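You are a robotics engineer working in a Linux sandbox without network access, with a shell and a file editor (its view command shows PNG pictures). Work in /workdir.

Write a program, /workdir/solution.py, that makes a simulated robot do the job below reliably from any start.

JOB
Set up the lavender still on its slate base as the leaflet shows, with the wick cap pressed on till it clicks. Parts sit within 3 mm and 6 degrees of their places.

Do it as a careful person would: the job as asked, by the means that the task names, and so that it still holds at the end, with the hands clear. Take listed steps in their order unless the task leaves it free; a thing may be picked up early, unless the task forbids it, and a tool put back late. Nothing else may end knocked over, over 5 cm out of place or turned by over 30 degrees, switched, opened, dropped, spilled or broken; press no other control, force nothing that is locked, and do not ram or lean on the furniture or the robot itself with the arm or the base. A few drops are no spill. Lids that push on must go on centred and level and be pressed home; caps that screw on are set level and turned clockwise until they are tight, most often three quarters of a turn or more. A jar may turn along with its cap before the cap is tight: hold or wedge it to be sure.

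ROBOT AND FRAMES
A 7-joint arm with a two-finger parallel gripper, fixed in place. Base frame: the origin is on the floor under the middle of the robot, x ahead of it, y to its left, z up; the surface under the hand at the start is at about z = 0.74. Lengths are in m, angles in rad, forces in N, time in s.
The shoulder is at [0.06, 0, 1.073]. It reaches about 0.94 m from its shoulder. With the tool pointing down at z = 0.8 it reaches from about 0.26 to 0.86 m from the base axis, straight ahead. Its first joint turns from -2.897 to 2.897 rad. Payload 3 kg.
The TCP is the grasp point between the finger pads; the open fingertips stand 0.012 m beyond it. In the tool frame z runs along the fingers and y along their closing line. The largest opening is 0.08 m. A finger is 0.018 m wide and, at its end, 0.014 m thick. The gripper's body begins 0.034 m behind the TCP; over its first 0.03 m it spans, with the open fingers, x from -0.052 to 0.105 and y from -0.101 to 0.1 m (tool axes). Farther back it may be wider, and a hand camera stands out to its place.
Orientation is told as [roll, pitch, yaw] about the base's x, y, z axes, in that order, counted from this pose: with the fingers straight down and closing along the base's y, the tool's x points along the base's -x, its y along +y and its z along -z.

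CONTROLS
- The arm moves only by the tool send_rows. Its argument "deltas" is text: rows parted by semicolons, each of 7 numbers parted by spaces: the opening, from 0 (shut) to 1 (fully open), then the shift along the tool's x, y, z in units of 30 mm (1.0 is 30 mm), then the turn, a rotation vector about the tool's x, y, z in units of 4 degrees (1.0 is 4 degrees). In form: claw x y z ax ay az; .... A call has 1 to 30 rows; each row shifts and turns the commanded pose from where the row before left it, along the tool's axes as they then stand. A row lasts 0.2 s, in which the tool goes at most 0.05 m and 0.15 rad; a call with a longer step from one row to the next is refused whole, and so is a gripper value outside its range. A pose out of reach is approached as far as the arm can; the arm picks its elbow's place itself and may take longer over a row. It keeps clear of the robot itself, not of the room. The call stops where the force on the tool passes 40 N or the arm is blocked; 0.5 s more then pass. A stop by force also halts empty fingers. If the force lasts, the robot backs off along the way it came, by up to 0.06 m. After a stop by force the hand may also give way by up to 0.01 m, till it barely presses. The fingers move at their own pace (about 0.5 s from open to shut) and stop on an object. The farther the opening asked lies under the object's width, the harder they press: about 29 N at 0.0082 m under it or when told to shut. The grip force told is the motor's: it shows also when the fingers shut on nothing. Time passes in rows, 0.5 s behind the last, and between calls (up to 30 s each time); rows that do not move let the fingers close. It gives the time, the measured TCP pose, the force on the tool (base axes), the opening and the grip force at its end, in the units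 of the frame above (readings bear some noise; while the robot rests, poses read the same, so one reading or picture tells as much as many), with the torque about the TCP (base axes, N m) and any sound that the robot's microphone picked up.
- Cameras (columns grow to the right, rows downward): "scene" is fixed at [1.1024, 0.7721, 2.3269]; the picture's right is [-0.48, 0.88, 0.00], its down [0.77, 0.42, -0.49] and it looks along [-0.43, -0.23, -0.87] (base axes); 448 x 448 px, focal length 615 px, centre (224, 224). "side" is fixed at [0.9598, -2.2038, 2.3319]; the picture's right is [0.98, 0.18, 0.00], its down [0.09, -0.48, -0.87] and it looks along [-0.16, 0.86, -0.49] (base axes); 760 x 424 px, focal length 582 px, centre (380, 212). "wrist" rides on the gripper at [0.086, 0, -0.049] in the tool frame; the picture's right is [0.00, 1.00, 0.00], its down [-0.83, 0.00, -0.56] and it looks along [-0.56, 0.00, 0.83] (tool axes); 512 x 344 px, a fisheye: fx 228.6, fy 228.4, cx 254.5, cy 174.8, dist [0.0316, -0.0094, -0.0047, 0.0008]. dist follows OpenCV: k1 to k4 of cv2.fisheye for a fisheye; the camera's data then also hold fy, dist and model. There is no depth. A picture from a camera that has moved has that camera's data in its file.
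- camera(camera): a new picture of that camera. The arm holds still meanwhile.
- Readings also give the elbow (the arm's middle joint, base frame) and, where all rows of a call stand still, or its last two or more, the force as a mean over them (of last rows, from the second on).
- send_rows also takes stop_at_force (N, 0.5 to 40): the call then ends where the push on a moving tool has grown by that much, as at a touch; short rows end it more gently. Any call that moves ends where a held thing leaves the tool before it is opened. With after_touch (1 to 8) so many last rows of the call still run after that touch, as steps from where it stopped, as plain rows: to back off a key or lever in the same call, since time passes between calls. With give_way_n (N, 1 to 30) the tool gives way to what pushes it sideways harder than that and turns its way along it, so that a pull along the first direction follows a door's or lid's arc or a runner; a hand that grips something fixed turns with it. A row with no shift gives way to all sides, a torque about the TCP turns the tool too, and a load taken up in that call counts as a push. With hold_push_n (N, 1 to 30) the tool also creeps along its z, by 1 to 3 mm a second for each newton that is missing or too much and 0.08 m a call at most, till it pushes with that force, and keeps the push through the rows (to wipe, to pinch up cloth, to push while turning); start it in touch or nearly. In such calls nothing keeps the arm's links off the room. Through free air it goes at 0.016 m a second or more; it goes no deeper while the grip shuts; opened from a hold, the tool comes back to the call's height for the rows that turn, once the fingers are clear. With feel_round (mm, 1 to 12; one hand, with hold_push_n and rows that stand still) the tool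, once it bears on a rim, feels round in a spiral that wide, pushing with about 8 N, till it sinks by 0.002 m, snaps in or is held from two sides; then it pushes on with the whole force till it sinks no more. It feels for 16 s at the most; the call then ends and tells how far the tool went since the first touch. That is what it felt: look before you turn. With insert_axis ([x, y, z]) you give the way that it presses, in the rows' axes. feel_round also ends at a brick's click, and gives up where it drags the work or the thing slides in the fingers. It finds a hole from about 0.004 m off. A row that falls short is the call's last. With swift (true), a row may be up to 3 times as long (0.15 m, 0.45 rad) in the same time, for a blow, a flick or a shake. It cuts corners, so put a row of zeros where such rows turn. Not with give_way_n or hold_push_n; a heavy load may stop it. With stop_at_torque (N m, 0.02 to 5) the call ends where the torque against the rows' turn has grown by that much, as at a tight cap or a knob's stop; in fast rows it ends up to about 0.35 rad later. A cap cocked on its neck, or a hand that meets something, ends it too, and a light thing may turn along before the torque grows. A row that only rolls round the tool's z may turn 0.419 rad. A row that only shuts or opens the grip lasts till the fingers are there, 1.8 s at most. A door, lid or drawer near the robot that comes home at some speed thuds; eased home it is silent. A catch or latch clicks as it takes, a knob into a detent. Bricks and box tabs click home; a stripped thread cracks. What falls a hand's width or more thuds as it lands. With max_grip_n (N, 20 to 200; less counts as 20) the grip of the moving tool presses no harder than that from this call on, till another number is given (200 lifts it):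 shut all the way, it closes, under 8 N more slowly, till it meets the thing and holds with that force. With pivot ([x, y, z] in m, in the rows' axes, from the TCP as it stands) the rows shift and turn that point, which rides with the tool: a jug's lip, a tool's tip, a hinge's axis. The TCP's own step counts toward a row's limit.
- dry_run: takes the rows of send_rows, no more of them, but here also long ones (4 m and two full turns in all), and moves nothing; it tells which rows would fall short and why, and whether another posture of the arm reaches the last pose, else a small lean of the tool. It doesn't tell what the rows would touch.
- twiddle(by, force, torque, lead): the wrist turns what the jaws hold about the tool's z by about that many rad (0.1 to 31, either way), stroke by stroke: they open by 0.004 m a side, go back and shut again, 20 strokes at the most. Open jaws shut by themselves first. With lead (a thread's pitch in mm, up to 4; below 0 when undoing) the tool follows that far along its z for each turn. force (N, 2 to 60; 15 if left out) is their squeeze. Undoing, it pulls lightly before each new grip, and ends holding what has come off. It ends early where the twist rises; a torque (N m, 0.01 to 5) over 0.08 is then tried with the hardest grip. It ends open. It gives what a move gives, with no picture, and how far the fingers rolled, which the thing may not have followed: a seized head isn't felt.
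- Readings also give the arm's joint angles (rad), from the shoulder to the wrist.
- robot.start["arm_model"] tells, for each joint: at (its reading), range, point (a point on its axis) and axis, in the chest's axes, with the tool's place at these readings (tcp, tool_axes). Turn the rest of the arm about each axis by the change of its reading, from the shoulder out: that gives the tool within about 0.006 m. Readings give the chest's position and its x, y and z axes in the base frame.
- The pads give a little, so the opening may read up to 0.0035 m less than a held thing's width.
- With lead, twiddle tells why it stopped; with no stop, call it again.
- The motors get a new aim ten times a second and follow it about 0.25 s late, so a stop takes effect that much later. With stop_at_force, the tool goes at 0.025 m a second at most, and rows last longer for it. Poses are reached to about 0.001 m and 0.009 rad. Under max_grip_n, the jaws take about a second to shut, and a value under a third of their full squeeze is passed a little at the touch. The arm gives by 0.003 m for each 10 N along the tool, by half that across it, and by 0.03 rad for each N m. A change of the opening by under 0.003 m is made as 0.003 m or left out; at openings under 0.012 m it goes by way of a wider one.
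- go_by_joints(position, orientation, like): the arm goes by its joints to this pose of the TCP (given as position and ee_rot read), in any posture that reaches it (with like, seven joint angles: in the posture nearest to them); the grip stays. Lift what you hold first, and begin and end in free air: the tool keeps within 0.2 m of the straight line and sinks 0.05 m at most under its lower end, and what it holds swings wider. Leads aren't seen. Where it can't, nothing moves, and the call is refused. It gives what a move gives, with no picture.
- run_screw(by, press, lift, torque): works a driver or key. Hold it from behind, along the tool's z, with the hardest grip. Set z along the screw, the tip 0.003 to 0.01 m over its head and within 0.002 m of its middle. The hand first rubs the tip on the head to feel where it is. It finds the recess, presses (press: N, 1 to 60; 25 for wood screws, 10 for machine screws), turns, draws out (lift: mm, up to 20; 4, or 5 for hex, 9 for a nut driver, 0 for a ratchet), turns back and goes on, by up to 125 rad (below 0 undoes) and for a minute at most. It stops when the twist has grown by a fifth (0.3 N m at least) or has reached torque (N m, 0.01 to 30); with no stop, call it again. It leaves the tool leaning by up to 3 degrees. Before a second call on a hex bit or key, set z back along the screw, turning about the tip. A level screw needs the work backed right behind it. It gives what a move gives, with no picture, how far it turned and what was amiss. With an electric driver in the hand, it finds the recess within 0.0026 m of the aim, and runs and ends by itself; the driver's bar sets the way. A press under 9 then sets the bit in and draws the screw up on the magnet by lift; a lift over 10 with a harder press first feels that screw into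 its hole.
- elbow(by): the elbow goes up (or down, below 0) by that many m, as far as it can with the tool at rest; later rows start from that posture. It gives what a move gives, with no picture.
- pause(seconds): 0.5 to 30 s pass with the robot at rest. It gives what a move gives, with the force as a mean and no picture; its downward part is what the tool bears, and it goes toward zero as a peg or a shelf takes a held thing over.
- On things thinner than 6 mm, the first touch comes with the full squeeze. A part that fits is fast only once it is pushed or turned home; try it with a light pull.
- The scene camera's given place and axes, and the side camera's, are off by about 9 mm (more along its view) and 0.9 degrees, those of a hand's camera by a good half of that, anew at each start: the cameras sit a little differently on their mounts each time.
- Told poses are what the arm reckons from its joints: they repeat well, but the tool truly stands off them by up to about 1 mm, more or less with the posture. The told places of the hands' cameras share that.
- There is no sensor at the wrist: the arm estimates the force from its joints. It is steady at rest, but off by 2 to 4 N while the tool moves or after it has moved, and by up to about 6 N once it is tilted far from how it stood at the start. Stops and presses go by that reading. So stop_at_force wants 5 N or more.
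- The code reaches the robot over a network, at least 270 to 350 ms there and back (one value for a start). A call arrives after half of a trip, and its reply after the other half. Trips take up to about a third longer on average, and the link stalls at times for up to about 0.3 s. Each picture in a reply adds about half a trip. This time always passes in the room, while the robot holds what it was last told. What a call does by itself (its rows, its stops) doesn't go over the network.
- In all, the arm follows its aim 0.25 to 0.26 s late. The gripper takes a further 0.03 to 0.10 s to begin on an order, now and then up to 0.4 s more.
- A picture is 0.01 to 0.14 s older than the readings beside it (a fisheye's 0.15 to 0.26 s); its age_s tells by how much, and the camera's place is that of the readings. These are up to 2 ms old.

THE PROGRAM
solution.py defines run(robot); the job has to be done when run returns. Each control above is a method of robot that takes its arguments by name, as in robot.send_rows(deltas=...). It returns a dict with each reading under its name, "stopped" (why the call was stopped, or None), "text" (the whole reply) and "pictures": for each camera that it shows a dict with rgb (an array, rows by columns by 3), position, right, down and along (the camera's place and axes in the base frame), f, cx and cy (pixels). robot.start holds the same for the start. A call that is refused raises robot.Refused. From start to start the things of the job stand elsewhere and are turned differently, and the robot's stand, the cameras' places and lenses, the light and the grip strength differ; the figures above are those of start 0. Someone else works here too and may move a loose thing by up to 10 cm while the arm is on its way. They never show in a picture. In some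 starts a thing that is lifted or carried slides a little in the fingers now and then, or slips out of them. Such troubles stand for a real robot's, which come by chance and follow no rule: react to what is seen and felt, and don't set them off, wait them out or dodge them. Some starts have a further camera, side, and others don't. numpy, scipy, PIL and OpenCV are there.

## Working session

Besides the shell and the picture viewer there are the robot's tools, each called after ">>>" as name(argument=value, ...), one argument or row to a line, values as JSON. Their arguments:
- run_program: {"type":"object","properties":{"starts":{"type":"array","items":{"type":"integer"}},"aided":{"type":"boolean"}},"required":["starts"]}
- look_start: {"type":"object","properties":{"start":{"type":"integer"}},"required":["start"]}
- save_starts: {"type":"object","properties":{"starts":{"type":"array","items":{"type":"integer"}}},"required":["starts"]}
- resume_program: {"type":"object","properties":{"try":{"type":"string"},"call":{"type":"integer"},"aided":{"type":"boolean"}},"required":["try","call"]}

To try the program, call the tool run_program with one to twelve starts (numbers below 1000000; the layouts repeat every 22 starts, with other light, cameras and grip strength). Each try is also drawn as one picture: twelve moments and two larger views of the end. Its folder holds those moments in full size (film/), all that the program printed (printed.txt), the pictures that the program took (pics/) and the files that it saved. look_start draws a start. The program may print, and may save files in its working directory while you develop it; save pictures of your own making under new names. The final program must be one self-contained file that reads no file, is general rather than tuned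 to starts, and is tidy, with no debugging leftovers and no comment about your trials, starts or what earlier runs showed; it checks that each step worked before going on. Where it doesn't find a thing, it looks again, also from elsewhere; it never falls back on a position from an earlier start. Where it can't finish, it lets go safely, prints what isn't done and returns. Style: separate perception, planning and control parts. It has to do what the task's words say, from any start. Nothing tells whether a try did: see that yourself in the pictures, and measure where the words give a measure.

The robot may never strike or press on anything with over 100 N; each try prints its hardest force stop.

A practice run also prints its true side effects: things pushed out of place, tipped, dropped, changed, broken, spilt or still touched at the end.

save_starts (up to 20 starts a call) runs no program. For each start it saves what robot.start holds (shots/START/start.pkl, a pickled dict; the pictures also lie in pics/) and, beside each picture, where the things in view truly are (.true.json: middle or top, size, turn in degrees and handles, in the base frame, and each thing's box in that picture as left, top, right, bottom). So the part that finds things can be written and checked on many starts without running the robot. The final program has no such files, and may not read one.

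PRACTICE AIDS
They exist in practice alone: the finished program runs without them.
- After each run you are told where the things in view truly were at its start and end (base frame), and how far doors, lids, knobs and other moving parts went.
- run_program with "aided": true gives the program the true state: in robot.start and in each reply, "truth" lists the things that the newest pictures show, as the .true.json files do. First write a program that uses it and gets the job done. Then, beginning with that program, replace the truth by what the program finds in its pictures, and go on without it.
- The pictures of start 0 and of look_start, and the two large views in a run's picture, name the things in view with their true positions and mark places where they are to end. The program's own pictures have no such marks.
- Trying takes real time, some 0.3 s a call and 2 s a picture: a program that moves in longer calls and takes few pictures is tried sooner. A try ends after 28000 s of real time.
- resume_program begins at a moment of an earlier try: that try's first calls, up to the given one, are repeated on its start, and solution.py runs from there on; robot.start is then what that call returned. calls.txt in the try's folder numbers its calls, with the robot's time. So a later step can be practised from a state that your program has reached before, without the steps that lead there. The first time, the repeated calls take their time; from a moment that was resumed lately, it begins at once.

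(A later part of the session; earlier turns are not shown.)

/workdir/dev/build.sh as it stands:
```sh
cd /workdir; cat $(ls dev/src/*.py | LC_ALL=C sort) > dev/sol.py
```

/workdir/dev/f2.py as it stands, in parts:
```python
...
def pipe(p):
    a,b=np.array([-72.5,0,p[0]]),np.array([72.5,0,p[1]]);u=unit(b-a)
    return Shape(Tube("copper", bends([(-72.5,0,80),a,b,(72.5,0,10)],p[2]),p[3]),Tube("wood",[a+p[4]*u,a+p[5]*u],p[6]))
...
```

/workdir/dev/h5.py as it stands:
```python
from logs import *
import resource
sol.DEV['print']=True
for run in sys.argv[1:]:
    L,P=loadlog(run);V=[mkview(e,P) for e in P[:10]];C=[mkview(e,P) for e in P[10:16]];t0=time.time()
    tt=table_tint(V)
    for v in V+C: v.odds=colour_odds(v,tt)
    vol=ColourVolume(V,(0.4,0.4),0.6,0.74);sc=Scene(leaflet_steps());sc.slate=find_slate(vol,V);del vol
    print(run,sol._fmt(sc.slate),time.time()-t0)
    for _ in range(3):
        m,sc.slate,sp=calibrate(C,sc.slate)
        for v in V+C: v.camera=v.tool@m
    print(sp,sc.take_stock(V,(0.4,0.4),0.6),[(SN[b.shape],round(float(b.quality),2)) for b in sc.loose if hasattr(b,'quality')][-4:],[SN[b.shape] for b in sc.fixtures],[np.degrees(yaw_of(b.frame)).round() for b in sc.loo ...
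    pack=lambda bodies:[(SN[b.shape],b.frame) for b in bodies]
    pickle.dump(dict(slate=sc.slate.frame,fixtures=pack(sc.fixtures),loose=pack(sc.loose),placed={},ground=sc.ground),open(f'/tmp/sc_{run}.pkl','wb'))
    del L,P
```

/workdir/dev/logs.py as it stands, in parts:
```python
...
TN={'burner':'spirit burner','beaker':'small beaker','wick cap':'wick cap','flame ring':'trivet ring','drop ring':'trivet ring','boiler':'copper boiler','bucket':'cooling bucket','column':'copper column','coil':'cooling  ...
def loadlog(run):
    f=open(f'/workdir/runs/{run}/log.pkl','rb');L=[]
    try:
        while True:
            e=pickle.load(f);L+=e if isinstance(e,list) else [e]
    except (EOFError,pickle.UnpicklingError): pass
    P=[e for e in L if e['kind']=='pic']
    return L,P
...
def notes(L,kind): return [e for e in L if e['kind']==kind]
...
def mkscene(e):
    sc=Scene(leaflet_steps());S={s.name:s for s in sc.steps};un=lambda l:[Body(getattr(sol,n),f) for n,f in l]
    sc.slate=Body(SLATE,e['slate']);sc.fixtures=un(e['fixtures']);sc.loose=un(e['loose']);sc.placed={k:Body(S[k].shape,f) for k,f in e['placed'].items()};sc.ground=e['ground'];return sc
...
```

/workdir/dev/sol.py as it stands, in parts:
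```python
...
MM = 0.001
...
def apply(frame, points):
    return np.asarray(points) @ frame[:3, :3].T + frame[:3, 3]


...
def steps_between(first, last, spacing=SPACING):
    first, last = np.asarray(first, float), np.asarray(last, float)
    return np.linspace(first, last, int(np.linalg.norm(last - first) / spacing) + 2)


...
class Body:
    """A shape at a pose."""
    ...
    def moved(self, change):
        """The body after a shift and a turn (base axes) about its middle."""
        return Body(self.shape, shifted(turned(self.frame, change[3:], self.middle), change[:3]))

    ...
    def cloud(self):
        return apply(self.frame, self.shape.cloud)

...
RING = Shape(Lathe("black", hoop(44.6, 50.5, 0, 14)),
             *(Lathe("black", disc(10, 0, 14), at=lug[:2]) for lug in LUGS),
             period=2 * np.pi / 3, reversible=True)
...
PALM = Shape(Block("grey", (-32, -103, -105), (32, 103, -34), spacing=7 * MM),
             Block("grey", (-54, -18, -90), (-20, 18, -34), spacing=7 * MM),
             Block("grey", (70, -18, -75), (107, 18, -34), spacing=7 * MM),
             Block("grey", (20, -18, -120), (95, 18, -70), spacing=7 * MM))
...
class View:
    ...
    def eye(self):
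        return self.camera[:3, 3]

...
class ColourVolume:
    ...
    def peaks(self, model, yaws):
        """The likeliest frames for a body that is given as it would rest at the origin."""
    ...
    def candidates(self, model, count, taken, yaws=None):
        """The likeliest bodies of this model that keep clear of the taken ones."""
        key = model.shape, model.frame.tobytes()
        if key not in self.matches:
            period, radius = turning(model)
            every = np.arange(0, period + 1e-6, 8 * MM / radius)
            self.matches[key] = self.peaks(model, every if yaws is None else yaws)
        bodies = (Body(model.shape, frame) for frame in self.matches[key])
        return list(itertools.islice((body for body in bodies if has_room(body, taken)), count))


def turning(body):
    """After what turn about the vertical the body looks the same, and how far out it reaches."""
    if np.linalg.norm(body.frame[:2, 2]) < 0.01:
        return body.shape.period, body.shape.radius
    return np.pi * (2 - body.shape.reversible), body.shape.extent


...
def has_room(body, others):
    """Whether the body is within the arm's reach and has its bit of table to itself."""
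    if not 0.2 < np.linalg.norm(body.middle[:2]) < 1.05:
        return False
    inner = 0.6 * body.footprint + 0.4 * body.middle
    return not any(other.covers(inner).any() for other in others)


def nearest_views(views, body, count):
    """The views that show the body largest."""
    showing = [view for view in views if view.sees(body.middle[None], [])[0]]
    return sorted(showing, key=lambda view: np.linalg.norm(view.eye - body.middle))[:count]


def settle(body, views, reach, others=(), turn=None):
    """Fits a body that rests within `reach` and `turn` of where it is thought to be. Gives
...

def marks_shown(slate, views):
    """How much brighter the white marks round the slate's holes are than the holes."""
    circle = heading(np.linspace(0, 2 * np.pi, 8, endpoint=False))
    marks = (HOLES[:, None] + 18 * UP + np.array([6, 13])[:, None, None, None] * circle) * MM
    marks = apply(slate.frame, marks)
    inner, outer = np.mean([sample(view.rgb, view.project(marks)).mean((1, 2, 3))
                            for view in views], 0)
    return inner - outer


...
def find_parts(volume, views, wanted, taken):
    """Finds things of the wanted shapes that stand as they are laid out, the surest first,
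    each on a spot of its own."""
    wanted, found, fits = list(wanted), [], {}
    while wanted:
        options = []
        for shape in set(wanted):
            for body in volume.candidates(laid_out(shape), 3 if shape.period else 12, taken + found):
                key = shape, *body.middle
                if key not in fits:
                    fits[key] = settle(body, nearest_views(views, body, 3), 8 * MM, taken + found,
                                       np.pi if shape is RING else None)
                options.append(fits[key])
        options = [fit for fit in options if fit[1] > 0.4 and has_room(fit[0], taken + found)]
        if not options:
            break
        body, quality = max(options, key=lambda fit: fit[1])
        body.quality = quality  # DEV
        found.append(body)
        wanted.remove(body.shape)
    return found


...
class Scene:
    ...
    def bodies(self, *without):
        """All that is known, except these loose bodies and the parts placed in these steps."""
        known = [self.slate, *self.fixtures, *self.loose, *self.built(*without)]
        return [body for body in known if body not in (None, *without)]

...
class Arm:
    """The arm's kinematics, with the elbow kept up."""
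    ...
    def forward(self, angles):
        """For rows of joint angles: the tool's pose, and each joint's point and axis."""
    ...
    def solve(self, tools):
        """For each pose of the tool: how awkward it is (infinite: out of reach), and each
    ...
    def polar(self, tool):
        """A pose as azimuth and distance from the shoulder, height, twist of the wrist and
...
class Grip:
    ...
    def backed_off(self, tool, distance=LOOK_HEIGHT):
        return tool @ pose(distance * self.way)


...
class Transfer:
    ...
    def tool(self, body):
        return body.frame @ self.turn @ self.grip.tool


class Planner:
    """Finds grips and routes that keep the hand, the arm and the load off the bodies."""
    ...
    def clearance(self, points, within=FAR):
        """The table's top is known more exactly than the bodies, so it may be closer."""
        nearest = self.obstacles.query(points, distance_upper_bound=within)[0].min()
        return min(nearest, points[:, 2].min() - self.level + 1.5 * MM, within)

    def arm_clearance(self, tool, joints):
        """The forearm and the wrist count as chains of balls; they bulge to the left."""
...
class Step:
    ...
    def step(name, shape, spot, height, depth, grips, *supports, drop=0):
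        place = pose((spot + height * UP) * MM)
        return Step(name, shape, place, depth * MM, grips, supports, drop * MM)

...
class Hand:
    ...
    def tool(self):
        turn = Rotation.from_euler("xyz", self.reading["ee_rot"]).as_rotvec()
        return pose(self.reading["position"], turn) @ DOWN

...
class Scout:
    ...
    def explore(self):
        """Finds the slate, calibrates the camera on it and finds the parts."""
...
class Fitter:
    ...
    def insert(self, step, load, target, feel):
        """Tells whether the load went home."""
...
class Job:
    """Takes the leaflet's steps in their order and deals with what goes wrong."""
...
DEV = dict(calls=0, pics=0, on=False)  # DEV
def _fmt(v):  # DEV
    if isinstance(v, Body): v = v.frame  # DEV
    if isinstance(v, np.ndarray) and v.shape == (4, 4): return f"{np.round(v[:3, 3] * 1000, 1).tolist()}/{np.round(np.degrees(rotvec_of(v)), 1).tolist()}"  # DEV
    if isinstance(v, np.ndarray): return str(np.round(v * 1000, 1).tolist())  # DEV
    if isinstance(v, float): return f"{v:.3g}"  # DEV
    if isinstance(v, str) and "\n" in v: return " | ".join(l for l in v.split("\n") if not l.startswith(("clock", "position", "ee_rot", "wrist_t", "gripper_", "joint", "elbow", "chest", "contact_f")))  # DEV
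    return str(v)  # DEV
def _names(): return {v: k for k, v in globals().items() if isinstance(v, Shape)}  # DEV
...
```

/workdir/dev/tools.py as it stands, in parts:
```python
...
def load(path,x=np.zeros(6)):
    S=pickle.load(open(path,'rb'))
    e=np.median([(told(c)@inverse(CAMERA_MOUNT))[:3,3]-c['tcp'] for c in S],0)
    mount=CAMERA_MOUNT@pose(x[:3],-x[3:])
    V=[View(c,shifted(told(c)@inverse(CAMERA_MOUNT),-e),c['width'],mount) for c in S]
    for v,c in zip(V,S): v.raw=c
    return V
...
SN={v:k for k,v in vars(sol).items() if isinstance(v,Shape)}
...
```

View /workdir/runs/012_start6/film.png

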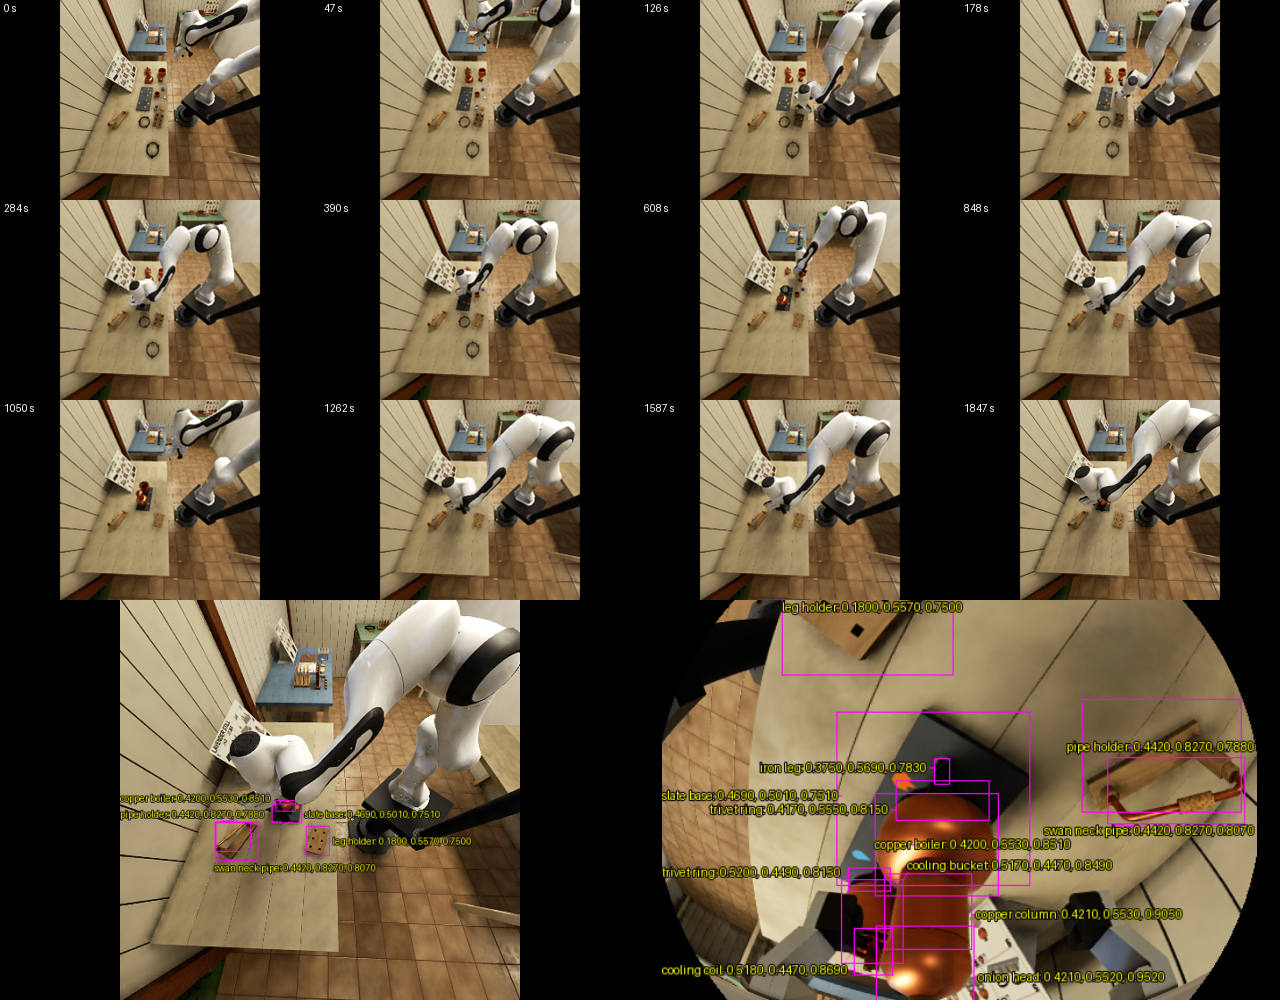

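```bash
cd /workdir/dev; ls ../runs/012_start6/film; cat > j1.py <<'EOF'
from logs import *
for k in (0,3,5,6,10,11):
    L,P=loadlog(f'012_start{k}');sc=mkscene(notes(L,'scene')[0]);print(k,[(SN[b.shape],sol._fmt(b)) for b in sc.fixtures])
    T={}
    for p in P[:16]:
        for t in p['truth'] or []: T[t['name']]=t
    print('   ',[(n,t['centre'],t['size'],t['yaw']) for n,t in T.items() if n not in TN.values() or 'pipe' in n])
EOF
python3 j1.py
```

```text
00_0s.png
01_47s.png
02_126s.png
03_178s.png
04_284s.png
05_390s.png
06_608s.png
07_848s.png
08_1050s.png
09_1262s.png
10_1587s.png
11_1847s.png
0 [('LEAFLET', '[822.2, 347.5, 740.0]/[0.0, 0.0, -45.7]'), ('STAND', '[396.4, 788.7, 751.4]/[0.0, 0.0, -43.9]'), ('RACK', '[112.1, 519.8, 739.4]/[0.0, 0.0, -39.4]')]
    [('slate base', [0.445, 0.445, 0.751], [0.3, 0.14, 0.022], -45.0)]
3 [('LEAFLET', '[764.5, 420.9, 740.0]/[0.0, 0.0, -53.9]'), ('STAND', '[302.2, 774.7, 752.3]/[0.0, 0.0, -32.3]'), ('RACK', '[172.1, 512.1, 740.3]/[0.0, 0.0, 134.7]')]
    [('slate base', [0.429, 0.462, 0.751], [0.3, 0.14, 0.022], -48.0), ('swan neck pipe', [0.302, 0.774, 0.807], [0.158, 0.018, 0.11], -32.0)]
5 [('LEAFLET', '[922.7, 402.5, 740.0]/[0.0, 0.0, -50.5]'), ('STAND', '[446.7, 816.4, 752.3]/[0.0, 0.0, -56.7]'), ('RACK', '[214.0, 577.7, 740.3]/[0.0, 0.0, -31.0]')]
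    [('slate base', [0.527, 0.532, 0.751], [0.3, 0.14, 0.022], -51.0)]
6 [('LEAFLET', '[786.3, 422.0, 740.0]/[0.0, 0.0, -42.7]'), ('STAND', '[443.7, 826.8, 753.3]/[0.0, 0.0, -71.5]'), ('RACK', '[181.0, 557.5, 741.3]/[0.0, 0.0, -58.9]')]
    [('slate base', [0.469, 0.501, 0.751], [0.3, 0.14, 0.022], -48.0), ('swan neck pipe', [0.442, 0.827, 0.807], [0.158, 0.018, 0.11], -71.0), ('leaflet', [0.857, 0.496, 0.873], [0.42, 0.193, 0.265], -43.0), ('leg holder', [0.18, 0.557, 0.75], [0.124, 0.084, 0.02], -59.0), ('pipe holder', [0.442, 0.827, 0.788], [0.184, 0.05, 0.096], -71.0)]
10 [('LEAFLET', '[888.4, 298.4, 740.0]/[0.0, 0.0, -38.8]'), ('STAND', '[397.7, 785.7, 752.9]/[0.0, 0.0, -20.7]'), ('RACK', '[232.5, 527.7, 740.9]/[0.0, 0.0, -46.9]')]
    [('slate base', [0.595, 0.53, 0.751], [0.3, 0.14, 0.022], -122.0)]
11 [('LEAFLET', '[846.2, 399.9, 740.0]/[0.0, 0.0, -39.8]'), ('STAND', '[389.1, 840.3, 751.9]/[0.0, 0.0, 148.1]'), ('RACK', '[156.2, 601.3, 739.9]/[0.0, 0.0, -49.1]')]
    [('slate base', [0.498, 0.599, 0.751], [0.3, 0.14, 0.022], 29.0), ('swan neck pipe', [0.387, 0.842, 0.807], [0.158, 0.018, 0.11], -32.0), ('leaflet', [0.91, 0.468, 0.873], [0.42, 0.193, 0.265], -40.0), ('leg holder', [0.157, 0.601, 0.75], [0.124, 0.084, 0.02], -49.0), ('pipe holder', [0.387, 0.842, 0.788], [0.184, 0.05, 0.096], -32.0)]
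```

```bash
cd /workdir/dev; cat > j2.py <<'EOF'
from logs import *
st=pickle.load(open('/workdir/shots/0/start.pkl','rb'));arm=Arm(st)
L,P=loadlog('012_start6');tr=[e for e in notes(L,'trouble') if e['step']=='pipe'][0];T=tr['tool'];print(T.round(3))
sc=mkscene([e for e in notes(L,'before')][1])
i=[k for k,e in enumerate(L) if e is tr][0];r=L[i-1]['reading'];print(r['joint angles'],r['elbow'],r['wrist_torque'],r['text'])
aw,j=arm.solve([T]);print(aw);print(j[0][:,:3].round(3))
f,p,a=arm.forward(np.array([r['joint angles']]));print(p[0].round(3));print(a[0].round(2))
for b in sc.bodies():
    t=cKDTree(b.cloud());print(SN[b.shape],(t.query(apply(T,PALM.cloud))[0].min()*1000).round(),(t.query(steps_between(p[0][3],p[0][5]))[0].min()*1000).round())
print(st['arm_model'])
im=cv2.imread('/workdir/runs/012_start6/film/09_1262s.png');print(im.shape)
EOF
python3 j2.py; ls ../shots; grep -n "passed its limit\|leant" ../runs/012_start6/log.txt | cut -c1-200 | head
```

```text
[[-0.41  0.91  0.06  0.43]
 [ 0.47  0.16  0.87  0.79]
 [ 0.78  0.38 -0.49  0.9 ]
 [ 0.    0.    0.    1.  ]]
[0.768, 1.183, 0.695, 1.15, 0.747, -0.002, 1.187] [0.2511, 0.258, 1.134] [0.3, 0.25, 0.22] clock: 812.5
position: [0.4305, 0.7935, 0.8989]
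ee_rot: [0.66, 0.894, -0.855]
contact_force: [1.3, 1.2, -1.8]
wrist_torque: [0.3, 0.25, 0.22]
gripper_width: 0.0241
gripper_force: 0.3
joint angles: [0.768, 1.183, 0.695, 1.15, 0.747, -0.002, 1.187]
elbow: [0.2511, 0.258, 1.134]
joints allow a turn about the tool's z of: [1.047, -6.283]
the wrist leant on something, up to 31 N
chest position: [0.0001, 0.0001, 1.0728]
chest axes: [[1.0, 0.0, 0.0], [0.0, 1.0, 0.0], [0.0, 0.0, 1.0]]
stops so far: 1
stopped in row 5: the arm was blocked (hand on something outside); the commanded pose is now the measured one
[0.54]
[[0.06 0.   1.07]
 [0.06 0.   1.07]
 [0.17 0.25 1.22]
 [0.19 0.29 1.15]
 [0.33 0.63 1.02]
 [0.33 0.63 1.02]
 [0.42 0.71 0.95]]
[[0.06 0.   1.07]
 [0.06 0.   1.07]
 [0.27 0.2  1.19]
 [0.25 0.26 1.13]
 [0.33 0.62 1.  ]
 [0.33 0.62 1.  ]
 [0.42 0.71 0.95]]
[[ 0.    0.    1.  ]
 [-0.69  0.72  0.  ]
 [ 0.67  0.64  0.38]
 [-0.71  0.38  0.59]
 [ 0.06  0.87 -0.49]
 [-0.04  0.5   0.87]
 [ 0.06  0.87 -0.49]]
SLATE 132.0 239.0
LEAFLET 186.0 371.0
STAND 103.0 294.0
RACK 200.0 262.0
PIPE 64.0 267.0
BURNER 161.0 232.0
BEAKER 254.0 301.0
CAP 154.0 217.0
LEG 125.0 216.0
LEG 123.0 187.0
LEG 192.0 228.0
LEG 246.0 313.0
LEG 238.0 267.0
LEG 308.0 326.0
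RING 108.0 181.0
RING 217.0 260.0
BOILER 90.0 135.0
BUCKET 202.0 222.0
COLUMN 100.0 103.0
COIL 211.0 235.0
CARTRIDGE 107.0 120.0
HEAD 101.0 90.0
{'at': [0.97843, -0.0754, 0.00646, 2.13262, 0.00035, 1.08455, 0.98454], 'range': [[-2.86234, 2.86234], [-1.72788, 1.72788], [-2.86234, 2.86234], [0.10472, 3.03687], [-2.86234, 2.86234], [-0.57596, 3.12414], [-3.64774, 2.07694]], 'point': [[0.06, 0.0, 0.0], [0.06, 0.0, 0.0], [0.0467, -0.0197, 0.3151], [0.0922, 0.0488, 0.3213], [0.3013, 0.3638, 0.2147], [0.3013, 0.3638, 0.2147], [0.35, 0.437, 0.1077]], 'axis': [[0.0, 0.0, 1.0], [-0.8296, 0.5583, 0.0], [-0.042, -0.0624, 0.9972], [-0.8332, 0.553, -0.0005], [0.489, 0.7364, -0.4675], [-0.8331, 0.5531, -0.0002], [0.0, -0.0003, -1.0]], 'slides': [False, False, False, False, False, False, False], 'tcp': [0.35, 0.437, 0.0077], 'tool_axes': [[-1.0, -0.0002, 0.0], [-0.0002, 1.0, -0.0003], [0.0, -0.0003, -1.0]]}
(400, 640, 3)
0
1
10
11
12
13
14
15
16
17
18
19
2
3
4
5
6
7
8
9
540:   c400 t812.5 n37  p[0.4305, 0.7935, 0.8989] F[1.3, 1.2, -1.8] w0.0241 g0.3 the wrist leant on something, up to 31 N | stops so far: 1 | stopped in row 5: the arm was blocked (hand on something o
549:   c406 t853.1 n25  p[0.4323, 0.7942, 0.8981] F[0.3, 1.3, -1.5] w0.0241 g0.0 the wrist leant on something, up to 6 N | stops so far: 2, the hardest at 40 N | stopped in row 23: the force on the to
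581:   c433 t945.0 n50  p[0.4302, 0.7952, 0.898] F[1.2, 1.3, 0.8] w0.0238 g0.0 the wrist leant on something, up to 32 N | stops so far: 3, the hardest at 40 N | stopped in row 19: the arm was blocked 
590:   c439 t986.7 n25  p[0.4319, 0.7964, 0.897] F[0.7, 0.8, -0.3] w0.0238 g0.1 the wrist leant on something, up to 37 N | hardest press of base, trunk or arm so far: 35 N | stops so far: 4, the harde
599:   c445 t1028.2 n25  p[0.433, 0.796, 0.8993] F[0.9, 1.4, -3.1] w0.0241 g0.1 the wrist leant on something, up to 25 N | hardest press of base, trunk or arm so far: 35 N | stops so far: 5, the harde
656:   c490 t1146.3 n34  p[0.4315, 0.795, 0.8993] F[0.5, 1.3, -1.8] w0.0245 g0.0 the wrist leant on something, up to 13 N | hardest press of base, trunk or arm so far: 35 N | stops so far: 5, the hard
657:   c491 t1147.8 n34  p[0.4336, 0.7984, 0.9004] F[1.6, 1.2, -0.6] w0.0245 g0.2 mean force: [1.27, 1.39, -1.57] | the wrist leant on something, up to 43 N | hardest press of base, trunk or arm so fa
660:   c492 t1150.3 n8  p[0.4337, 0.7981, 0.9393] F[0.6, 1.0, -2.0] w0.0245 g0.1 mean force: [0.47, 1.08, -1.48] | the wrist leant on something, up to 5 N | hardest press of base, trunk or arm so far:
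666:   c497 t1187.5 n25  p[0.4331, 0.7978, 0.8979] F[0.4, -0.4, -0.9] w0.0245 g0.1 the wrist leant on something, up to 34 N | hardest press of base, trunk or arm so far: 41 N | stops so far: 7, the ha
669:   c498 t1189.9 n8  p[0.4334, 0.7968, 0.9369] F[0.9, 1.5, -0.5] w0.0245 g0.1 mean force: [0.91, 1.38, -0.44] | the wrist leant on something, up to 5 N | hardest press of base, trunk or arm so far:
```

View /workdir/runs/012_start6/film/09_1262s.png

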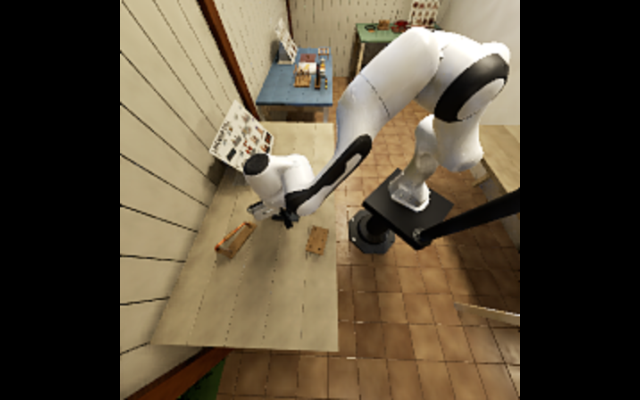

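```bash
cd /workdir/dev; cat > j3.py <<'EOF'
from logs import *
st=pickle.load(open('/workdir/shots/0/start.pkl','rb'));arm=Arm(st)
L,P=loadlog('012_start6');sc=mkscene([e for e in notes(L,'before')][1]);pipe=sc.loose[0];step=sc.steps[-1]
pl=Planner(arm,sc.level,sc.bodies(pipe));G=step.grips
takes=np.array([pipe.frame@g.tool for g in G]);sets=np.array([sc.slate.frame@step.place@g.tool for g in G])
lean=np.degrees(np.arccos(np.clip(-takes[:,2,2],-1,1)))
aw,J=arm.solve(takes);aw2,_=arm.solve(np.array([g.backed_off(t) for g,t in zip(G,takes)]));aw3,_=arm.solve(sets)
n=0
for i in np.argsort(lean):
    if np.isfinite(aw[i]):
        n+=1
        if n>30: break
        print(f'{lean[i]:.0f} at {G[i].tool[0,3]*1000:.0f} aw {aw[i]:.2f} {aw2[i]:.2f} {aw3[i]:.2f} armclear {pl.arm_clearance(takes[i],J[i])*1000:.0f} palm {pl.clearance(apply(takes[i],PALM.cloud))*1000:.0f} twist {arm.polar(takes[i])[3]:.2f} {arm.polar(sets[i])[3]:.2f} wrist',J[i][5,:3].round(3),J[i][5,3:].round(2))
# real postures at far reach
for run in ['012_start0','012_start3','012_start10','012_start11','011_start5']:
    L,P=loadlog(run);R=[e['reading'] for e in L if e['kind']=='call']
    R=sorted(R,key=lambda r:r['joint angles'][3])[:1]
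    for r in R: print(run,r['position'],r['ee_rot'],r['joint angles'])
EOF
python3 j3.py
```

```text
28 at 47 aw 1.21 0.09 0.26 armclear 4 palm 30 twist 0.70 1.39 wrist [0.37 0.63 0.96] [-0.92  0.35 -0.17]
29 at 47 aw 1.06 0.11 0.00 armclear -10 palm 30 twist 0.75 1.45 wrist [0.38 0.62 0.96] [-0.84  0.53  0.15]
33 at 47 aw 1.45 0.31 0.00 armclear -20 palm 30 twist 0.78 1.48 wrist [0.4  0.62 0.96] [-0.67  0.61  0.43]
34 at 47 aw 0.67 0.22 0.02 armclear -13 palm 30 twist 0.73 1.42 wrist [0.37 0.61 0.94] [-0.9   0.43 -0.03]
34 at 31 aw 1.21 0.14 0.03 armclear 2 palm 30 twist 0.72 1.40 wrist [0.37 0.63 0.95] [-0.91  0.42 -0.05]
35 at 31 aw 1.82 0.16 inf armclear 19 palm 30 twist 0.65 1.34 wrist [0.36 0.64 0.95] [-0.9   0.23 -0.37]
35 at 47 aw 0.73 0.02 inf armclear -1 palm 30 twist 0.67 1.36 wrist [0.37 0.62 0.95] [-0.9   0.18 -0.39]
36 at 31 aw 1.30 0.16 0.00 armclear -4 palm 30 twist 0.76 1.44 wrist [0.38 0.63 0.95] [-0.75  0.58  0.32]
36 at 47 aw 0.65 0.10 0.00 armclear -14 palm 30 twist 0.77 1.47 wrist [0.38 0.62 0.95] [-0.69  0.62  0.36]
39 at 47 aw 1.51 0.15 inf armclear 30 palm 30 twist 0.59 1.28 wrist [0.35 0.64 0.96] [-0.81  0.04 -0.59]
39 at 47 aw 1.94 0.31 inf armclear 30 palm 21 twist 3.73 -1.86 wrist [0.35 0.64 0.96] [-0.81  0.04 -0.59]
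39 at 47 aw 1.08 0.73 0.41 armclear -21 palm 30 twist 0.71 1.40 wrist [0.38 0.6  0.93] [-0.92  0.21 -0.33]
39 at 31 aw 1.14 0.46 0.50 armclear -5 palm 30 twist 0.69 1.37 wrist [0.37 0.62 0.94] [-0.92  0.24 -0.31]
40 at 31 aw 1.28 0.80 0.00 armclear 2 palm 30 twist 0.74 1.43 wrist [0.36 0.62 0.93] [-0.82  0.54  0.19]
40 at 47 aw 1.30 inf 0.00 armclear -7 palm 29 twist 0.76 1.45 wrist [0.36 0.61 0.93] [-0.77  0.59  0.24]
41 at 47 aw 0.91 0.15 0.00 armclear -25 palm 30 twist 0.79 1.49 wrist [0.4  0.61 0.95] [-0.45  0.65  0.61]
41 at 47 aw 1.79 1.07 0.00 armclear -25 palm 30 twist -2.35 -1.65 wrist [0.4  0.61 0.95] [-0.45  0.65  0.61]
42 at 31 aw 1.32 0.12 inf armclear 19 palm 30 twist 0.62 1.30 wrist [0.36 0.64 0.95] [-0.81  0.03 -0.58]
42 at 31 aw 1.74 0.24 inf armclear 19 palm 30 twist 3.76 -1.84 wrist [0.36 0.64 0.95] [-0.81  0.03 -0.58]
42 at 47 aw 0.84 0.07 inf armclear -0 palm 30 twist 3.77 -1.81 wrist [0.37 0.62 0.95] [-0.79 -0.04 -0.61]
42 at 47 aw 0.64 0.03 inf armclear -0 palm 30 twist 0.63 1.33 wrist [0.37 0.62 0.95] [-0.79 -0.04 -0.61]
43 at 47 aw 0.71 0.26 0.00 armclear -8 palm 30 twist 0.79 1.49 wrist [0.37 0.62 0.94] [-0.43  0.68  0.6 ]
43 at 47 aw 1.27 inf 0.00 armclear -8 palm 30 twist -2.35 -1.66 wrist [0.37 0.62 0.94] [-0.43  0.68  0.6 ]
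43 at 31 aw 1.07 0.25 0.00 armclear -1 palm 30 twist 0.78 1.46 wrist [0.37 0.63 0.94] [-0.53  0.64  0.56]
46 at 47 aw 1.22 0.68 0.89 armclear -27 palm 27 twist 0.68 1.38 wrist [0.39 0.6  0.93] [-0.77 -0.11 -0.64]
46 at 31 aw 1.53 0.52 inf armclear -9 palm 30 twist 3.81 -1.79 wrist [0.38 0.62 0.93] [-0.8  -0.03 -0.6 ]
46 at 31 aw 1.30 0.51 inf armclear -9 palm 30 twist 0.67 1.35 wrist [0.38 0.62 0.93] [-0.8  -0.03 -0.6 ]
46 at 47 aw 1.29 0.68 0.89 armclear -27 palm 27 twist 3.82 -1.77 wrist [0.39 0.6  0.93] [-0.76 -0.11 -0.64]
46 at 47 aw 1.32 0.18 inf armclear 30 palm 18 twist 3.68 -1.91 wrist [0.34 0.65 0.95] [-0.68 -0.12 -0.72]
46 at 47 aw 1.31 0.18 inf armclear 30 palm 23 twist 0.54 1.23 wrist [0.34 0.65 0.95] [-0.68 -0.12 -0.72]
012_start0 [0.3925, 0.7926, 0.8353] [-0.264, -0.278, 2.353] [0.958, 1.29, 0.431, 0.775, -0.305, 0.785, -1.119]
012_start3 [0.5363, 0.6235, 0.7601] [-0.004, 0.0, 0.002] [1.138, 1.302, -0.454, 0.846, 0.496, 1.08, 0.757]
012_start10 [0.6351, 0.5928, 0.7988] [0.012, -0.143, 0.794] [0.789, 1.302, 0.023, 0.703, -0.01, 0.995, 0.002]
012_start11 [0.5621, 0.6353, 0.9915] [-0.002, 0.134, -2.895] [0.677, 1.04, 0.565, 0.775, -0.585, 1.332, -2.302]
011_start5 [0.4963, 0.495, 0.901] [0.0, 0.349, 0.852] [0.897, 0.747, -0.066, 1.356, 0.042, 1.389, -0.026]
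```

```bash
cd /workdir/dev; cat > j4.py <<'EOF'
from logs import *
import json
LAY={}
for k in range(20):
    T={}
    for f in glob.glob(f'/workdir/shots/{k}/pics/*.true.json'):
        d=json.load(open(f));d=d if isinstance(d,list) else d.get('things',d)
        for t in d: T.setdefault(t['name'],{})[tuple(t['centre'] if 'centre' in t else t['middle'])]=t
    LAY[k]=T
    print(k,len(sum(map(list,T.values()),[])),[(n,list(T[n])[0],list(T[n].values())[0]['yaw']) for n in ('slate base','swan neck pipe') if n in T])
pickle.dump(LAY,open('/tmp/lay.pkl','wb'))
EOF
python3 j4.py; ls ../runs
```

```text
0 16 [('slate base', (0.445, 0.445, 0.751), -45.0)]
1 16 [('slate base', (0.401, 0.514, 0.751), 99.0)]
2 16 [('slate base', (0.498, 0.524, 0.751), 135.0)]
3 16 [('slate base', (0.429, 0.462, 0.751), -48.0)]
4 16 [('slate base', (0.448, 0.445, 0.751), -37.0)]
5 16 [('slate base', (0.527, 0.532, 0.751), -51.0)]
6 14 [('slate base', (0.469, 0.501, 0.751), -48.0), ('swan neck pipe', (0.442, 0.827, 0.807), -71.0)]
7 16 [('slate base', (0.432, 0.409, 0.751), -48.0)]
8 16 [('slate base', (0.444, 0.536, 0.751), 68.0)]
9 16 [('slate base', (0.436, 0.577, 0.751), -43.0)]
10 16 [('slate base', (0.595, 0.53, 0.751), -122.0)]
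11 13 [('slate base', (0.498, 0.599, 0.751), 29.0), ('swan neck pipe', (0.387, 0.842, 0.807), -32.0)]
12 16 [('slate base', (0.41, 0.577, 0.751), 69.0)]
13 16 [('slate base', (0.516, 0.375, 0.751), -45.0)]
14 16 [('slate base', (0.437, 0.458, 0.751), -49.0)]
15 16 [('slate base', (0.521, 0.59, 0.751), -118.0)]
16 16 [('slate base', (0.534, 0.558, 0.751), 45.0)]
17 16 [('slate base', (0.562, 0.523, 0.751), 59.0)]
18 16 [('slate base', (0.496, 0.582, 0.751), -119.0)]
19 16 [('slate base', (0.538, 0.595, 0.751), 47.0)]
002_start1
003_start0
004_start0
005_start0
006_start1
007_start0
007_start1
007_start2
007_start3
007_start4
007_start5
007_start6
007_start7
007_start8
007_start9
008_start0
008_start1
009_start0
010_start10
010_start11
010_start12
010_start13
010_start2
010_start3
010_start4
010_start5
010_start6
010_start7
010_start8
010_start9
011_start0
011_start5
012_start0
012_start10
012_start11
012_start3
012_start5
012_start6
```

```bash
cd /workdir/dev; python3 - <<'EOF'
import re
p='src/c3_find.py';s=open(p).read()
s=s.replace('''        """The likeliest bodies of this model that keep clear of the taken ones."""
        key = model.shape, model.frame.tobytes()
        if key not in self.matches:
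            period, radius = turning(model)
            every = np.arange(0, period + 1e-6, 8 * MM / radius)
            self.matches[key] = self.peaks(model, every if yaws is None else yaws)
        bodies = (Body(model.shape, frame) for frame in self.matches[key])
        return list(itertools.islice((body for body in bodies if has_room(body, taken)), count))
''','''        """The likeliest bodies of this model that keep clear of the taken ones."""
        key = model.shape, model.frame.tobytes()
        if key not in self.matches:
            period, radius = turning(model)
            every = np.arange(0, period + 1e-6, 8 * MM / radius)
            self.matches[key] = self.peaks(model, every if yaws is None else yaws)
        bodies = (Body(model.shape, frame) for frame in self.matches[key])
        return list(itertools.islice((body for body in bodies if has_room(body, taken)), count))
''')
s=s.replace('''def marks_shown(slate, views):''','''def settle_either_way(body, views, others):
    """Colours tell poorly which way round a thing is, so both ways are tried."""
    ways = [body, body.moved(np.pi * np.eye(6)[5])][:1 + (turning(body)[0] > 4)]
    turn = np.pi if body.shape is RING else None
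    return max((settle(way, views, 8 * MM, others, turn) for way in ways), key=lambda fit: fit[1])


def marks_shown(slate, views):''')
s=s.replace('''                    fits[key] = settle(body, nearest_views(views, body, 3), 8 * MM, taken + found,
                                       np.pi if shape is RING else None)
''','''                    fits[key] = settle_either_way(body, nearest_views(views, body, 3), taken + found)
''')
open(p,'w').write(s)
EOF
sh build.sh; python3 h5.py 012_start11; python3 - <<'EOF'
import sys;sys.path.insert(0,'/workdir/dev')
from logs import *
sc=mkscene(pickle.load(open('/tmp/sc_012_start11.pkl','rb')));print([(SN[b.shape],sol._fmt(b)) for b in sc.fixtures])
EOF
cat > x2.py <<'EOF'

def run(robot):
    DEV["on"] = True
    job = Job(robot)
    job.scout.explore()
    print([(_names()[b.shape], round(float(b.quality), 2)) for b in job.scene.loose if getattr(b, "quality", 1) < 0.55])
EOF
cat sol.py x2.py > ../solution.py
```

```text
012_start11 [496.8, 599.4, 740.0]/[0.0, 0.0, 29.1] 8.585683822631836
scene placed 0 missing [] 
0.16037198620559528 True [('BUCKET', 0.71), ('LEG', 0.71), ('COLUMN', 0.7), ('COIL', 0.62)] ['LEAFLET', 'STAND', 'RACK'] [np.float64(80.0), np.float64(33.0)] 55.47020411491394 506
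[('LEAFLET', '[843.9, 393.1, 739.9]/[0.0, 0.0, -40.5]'), ('STAND', '[386.0, 842.4, 751.9]/[0.0, 0.0, -31.6]'), ('RACK', '[156.2, 601.3, 739.9]/[0.0, 0.0, -49.2]')]
```

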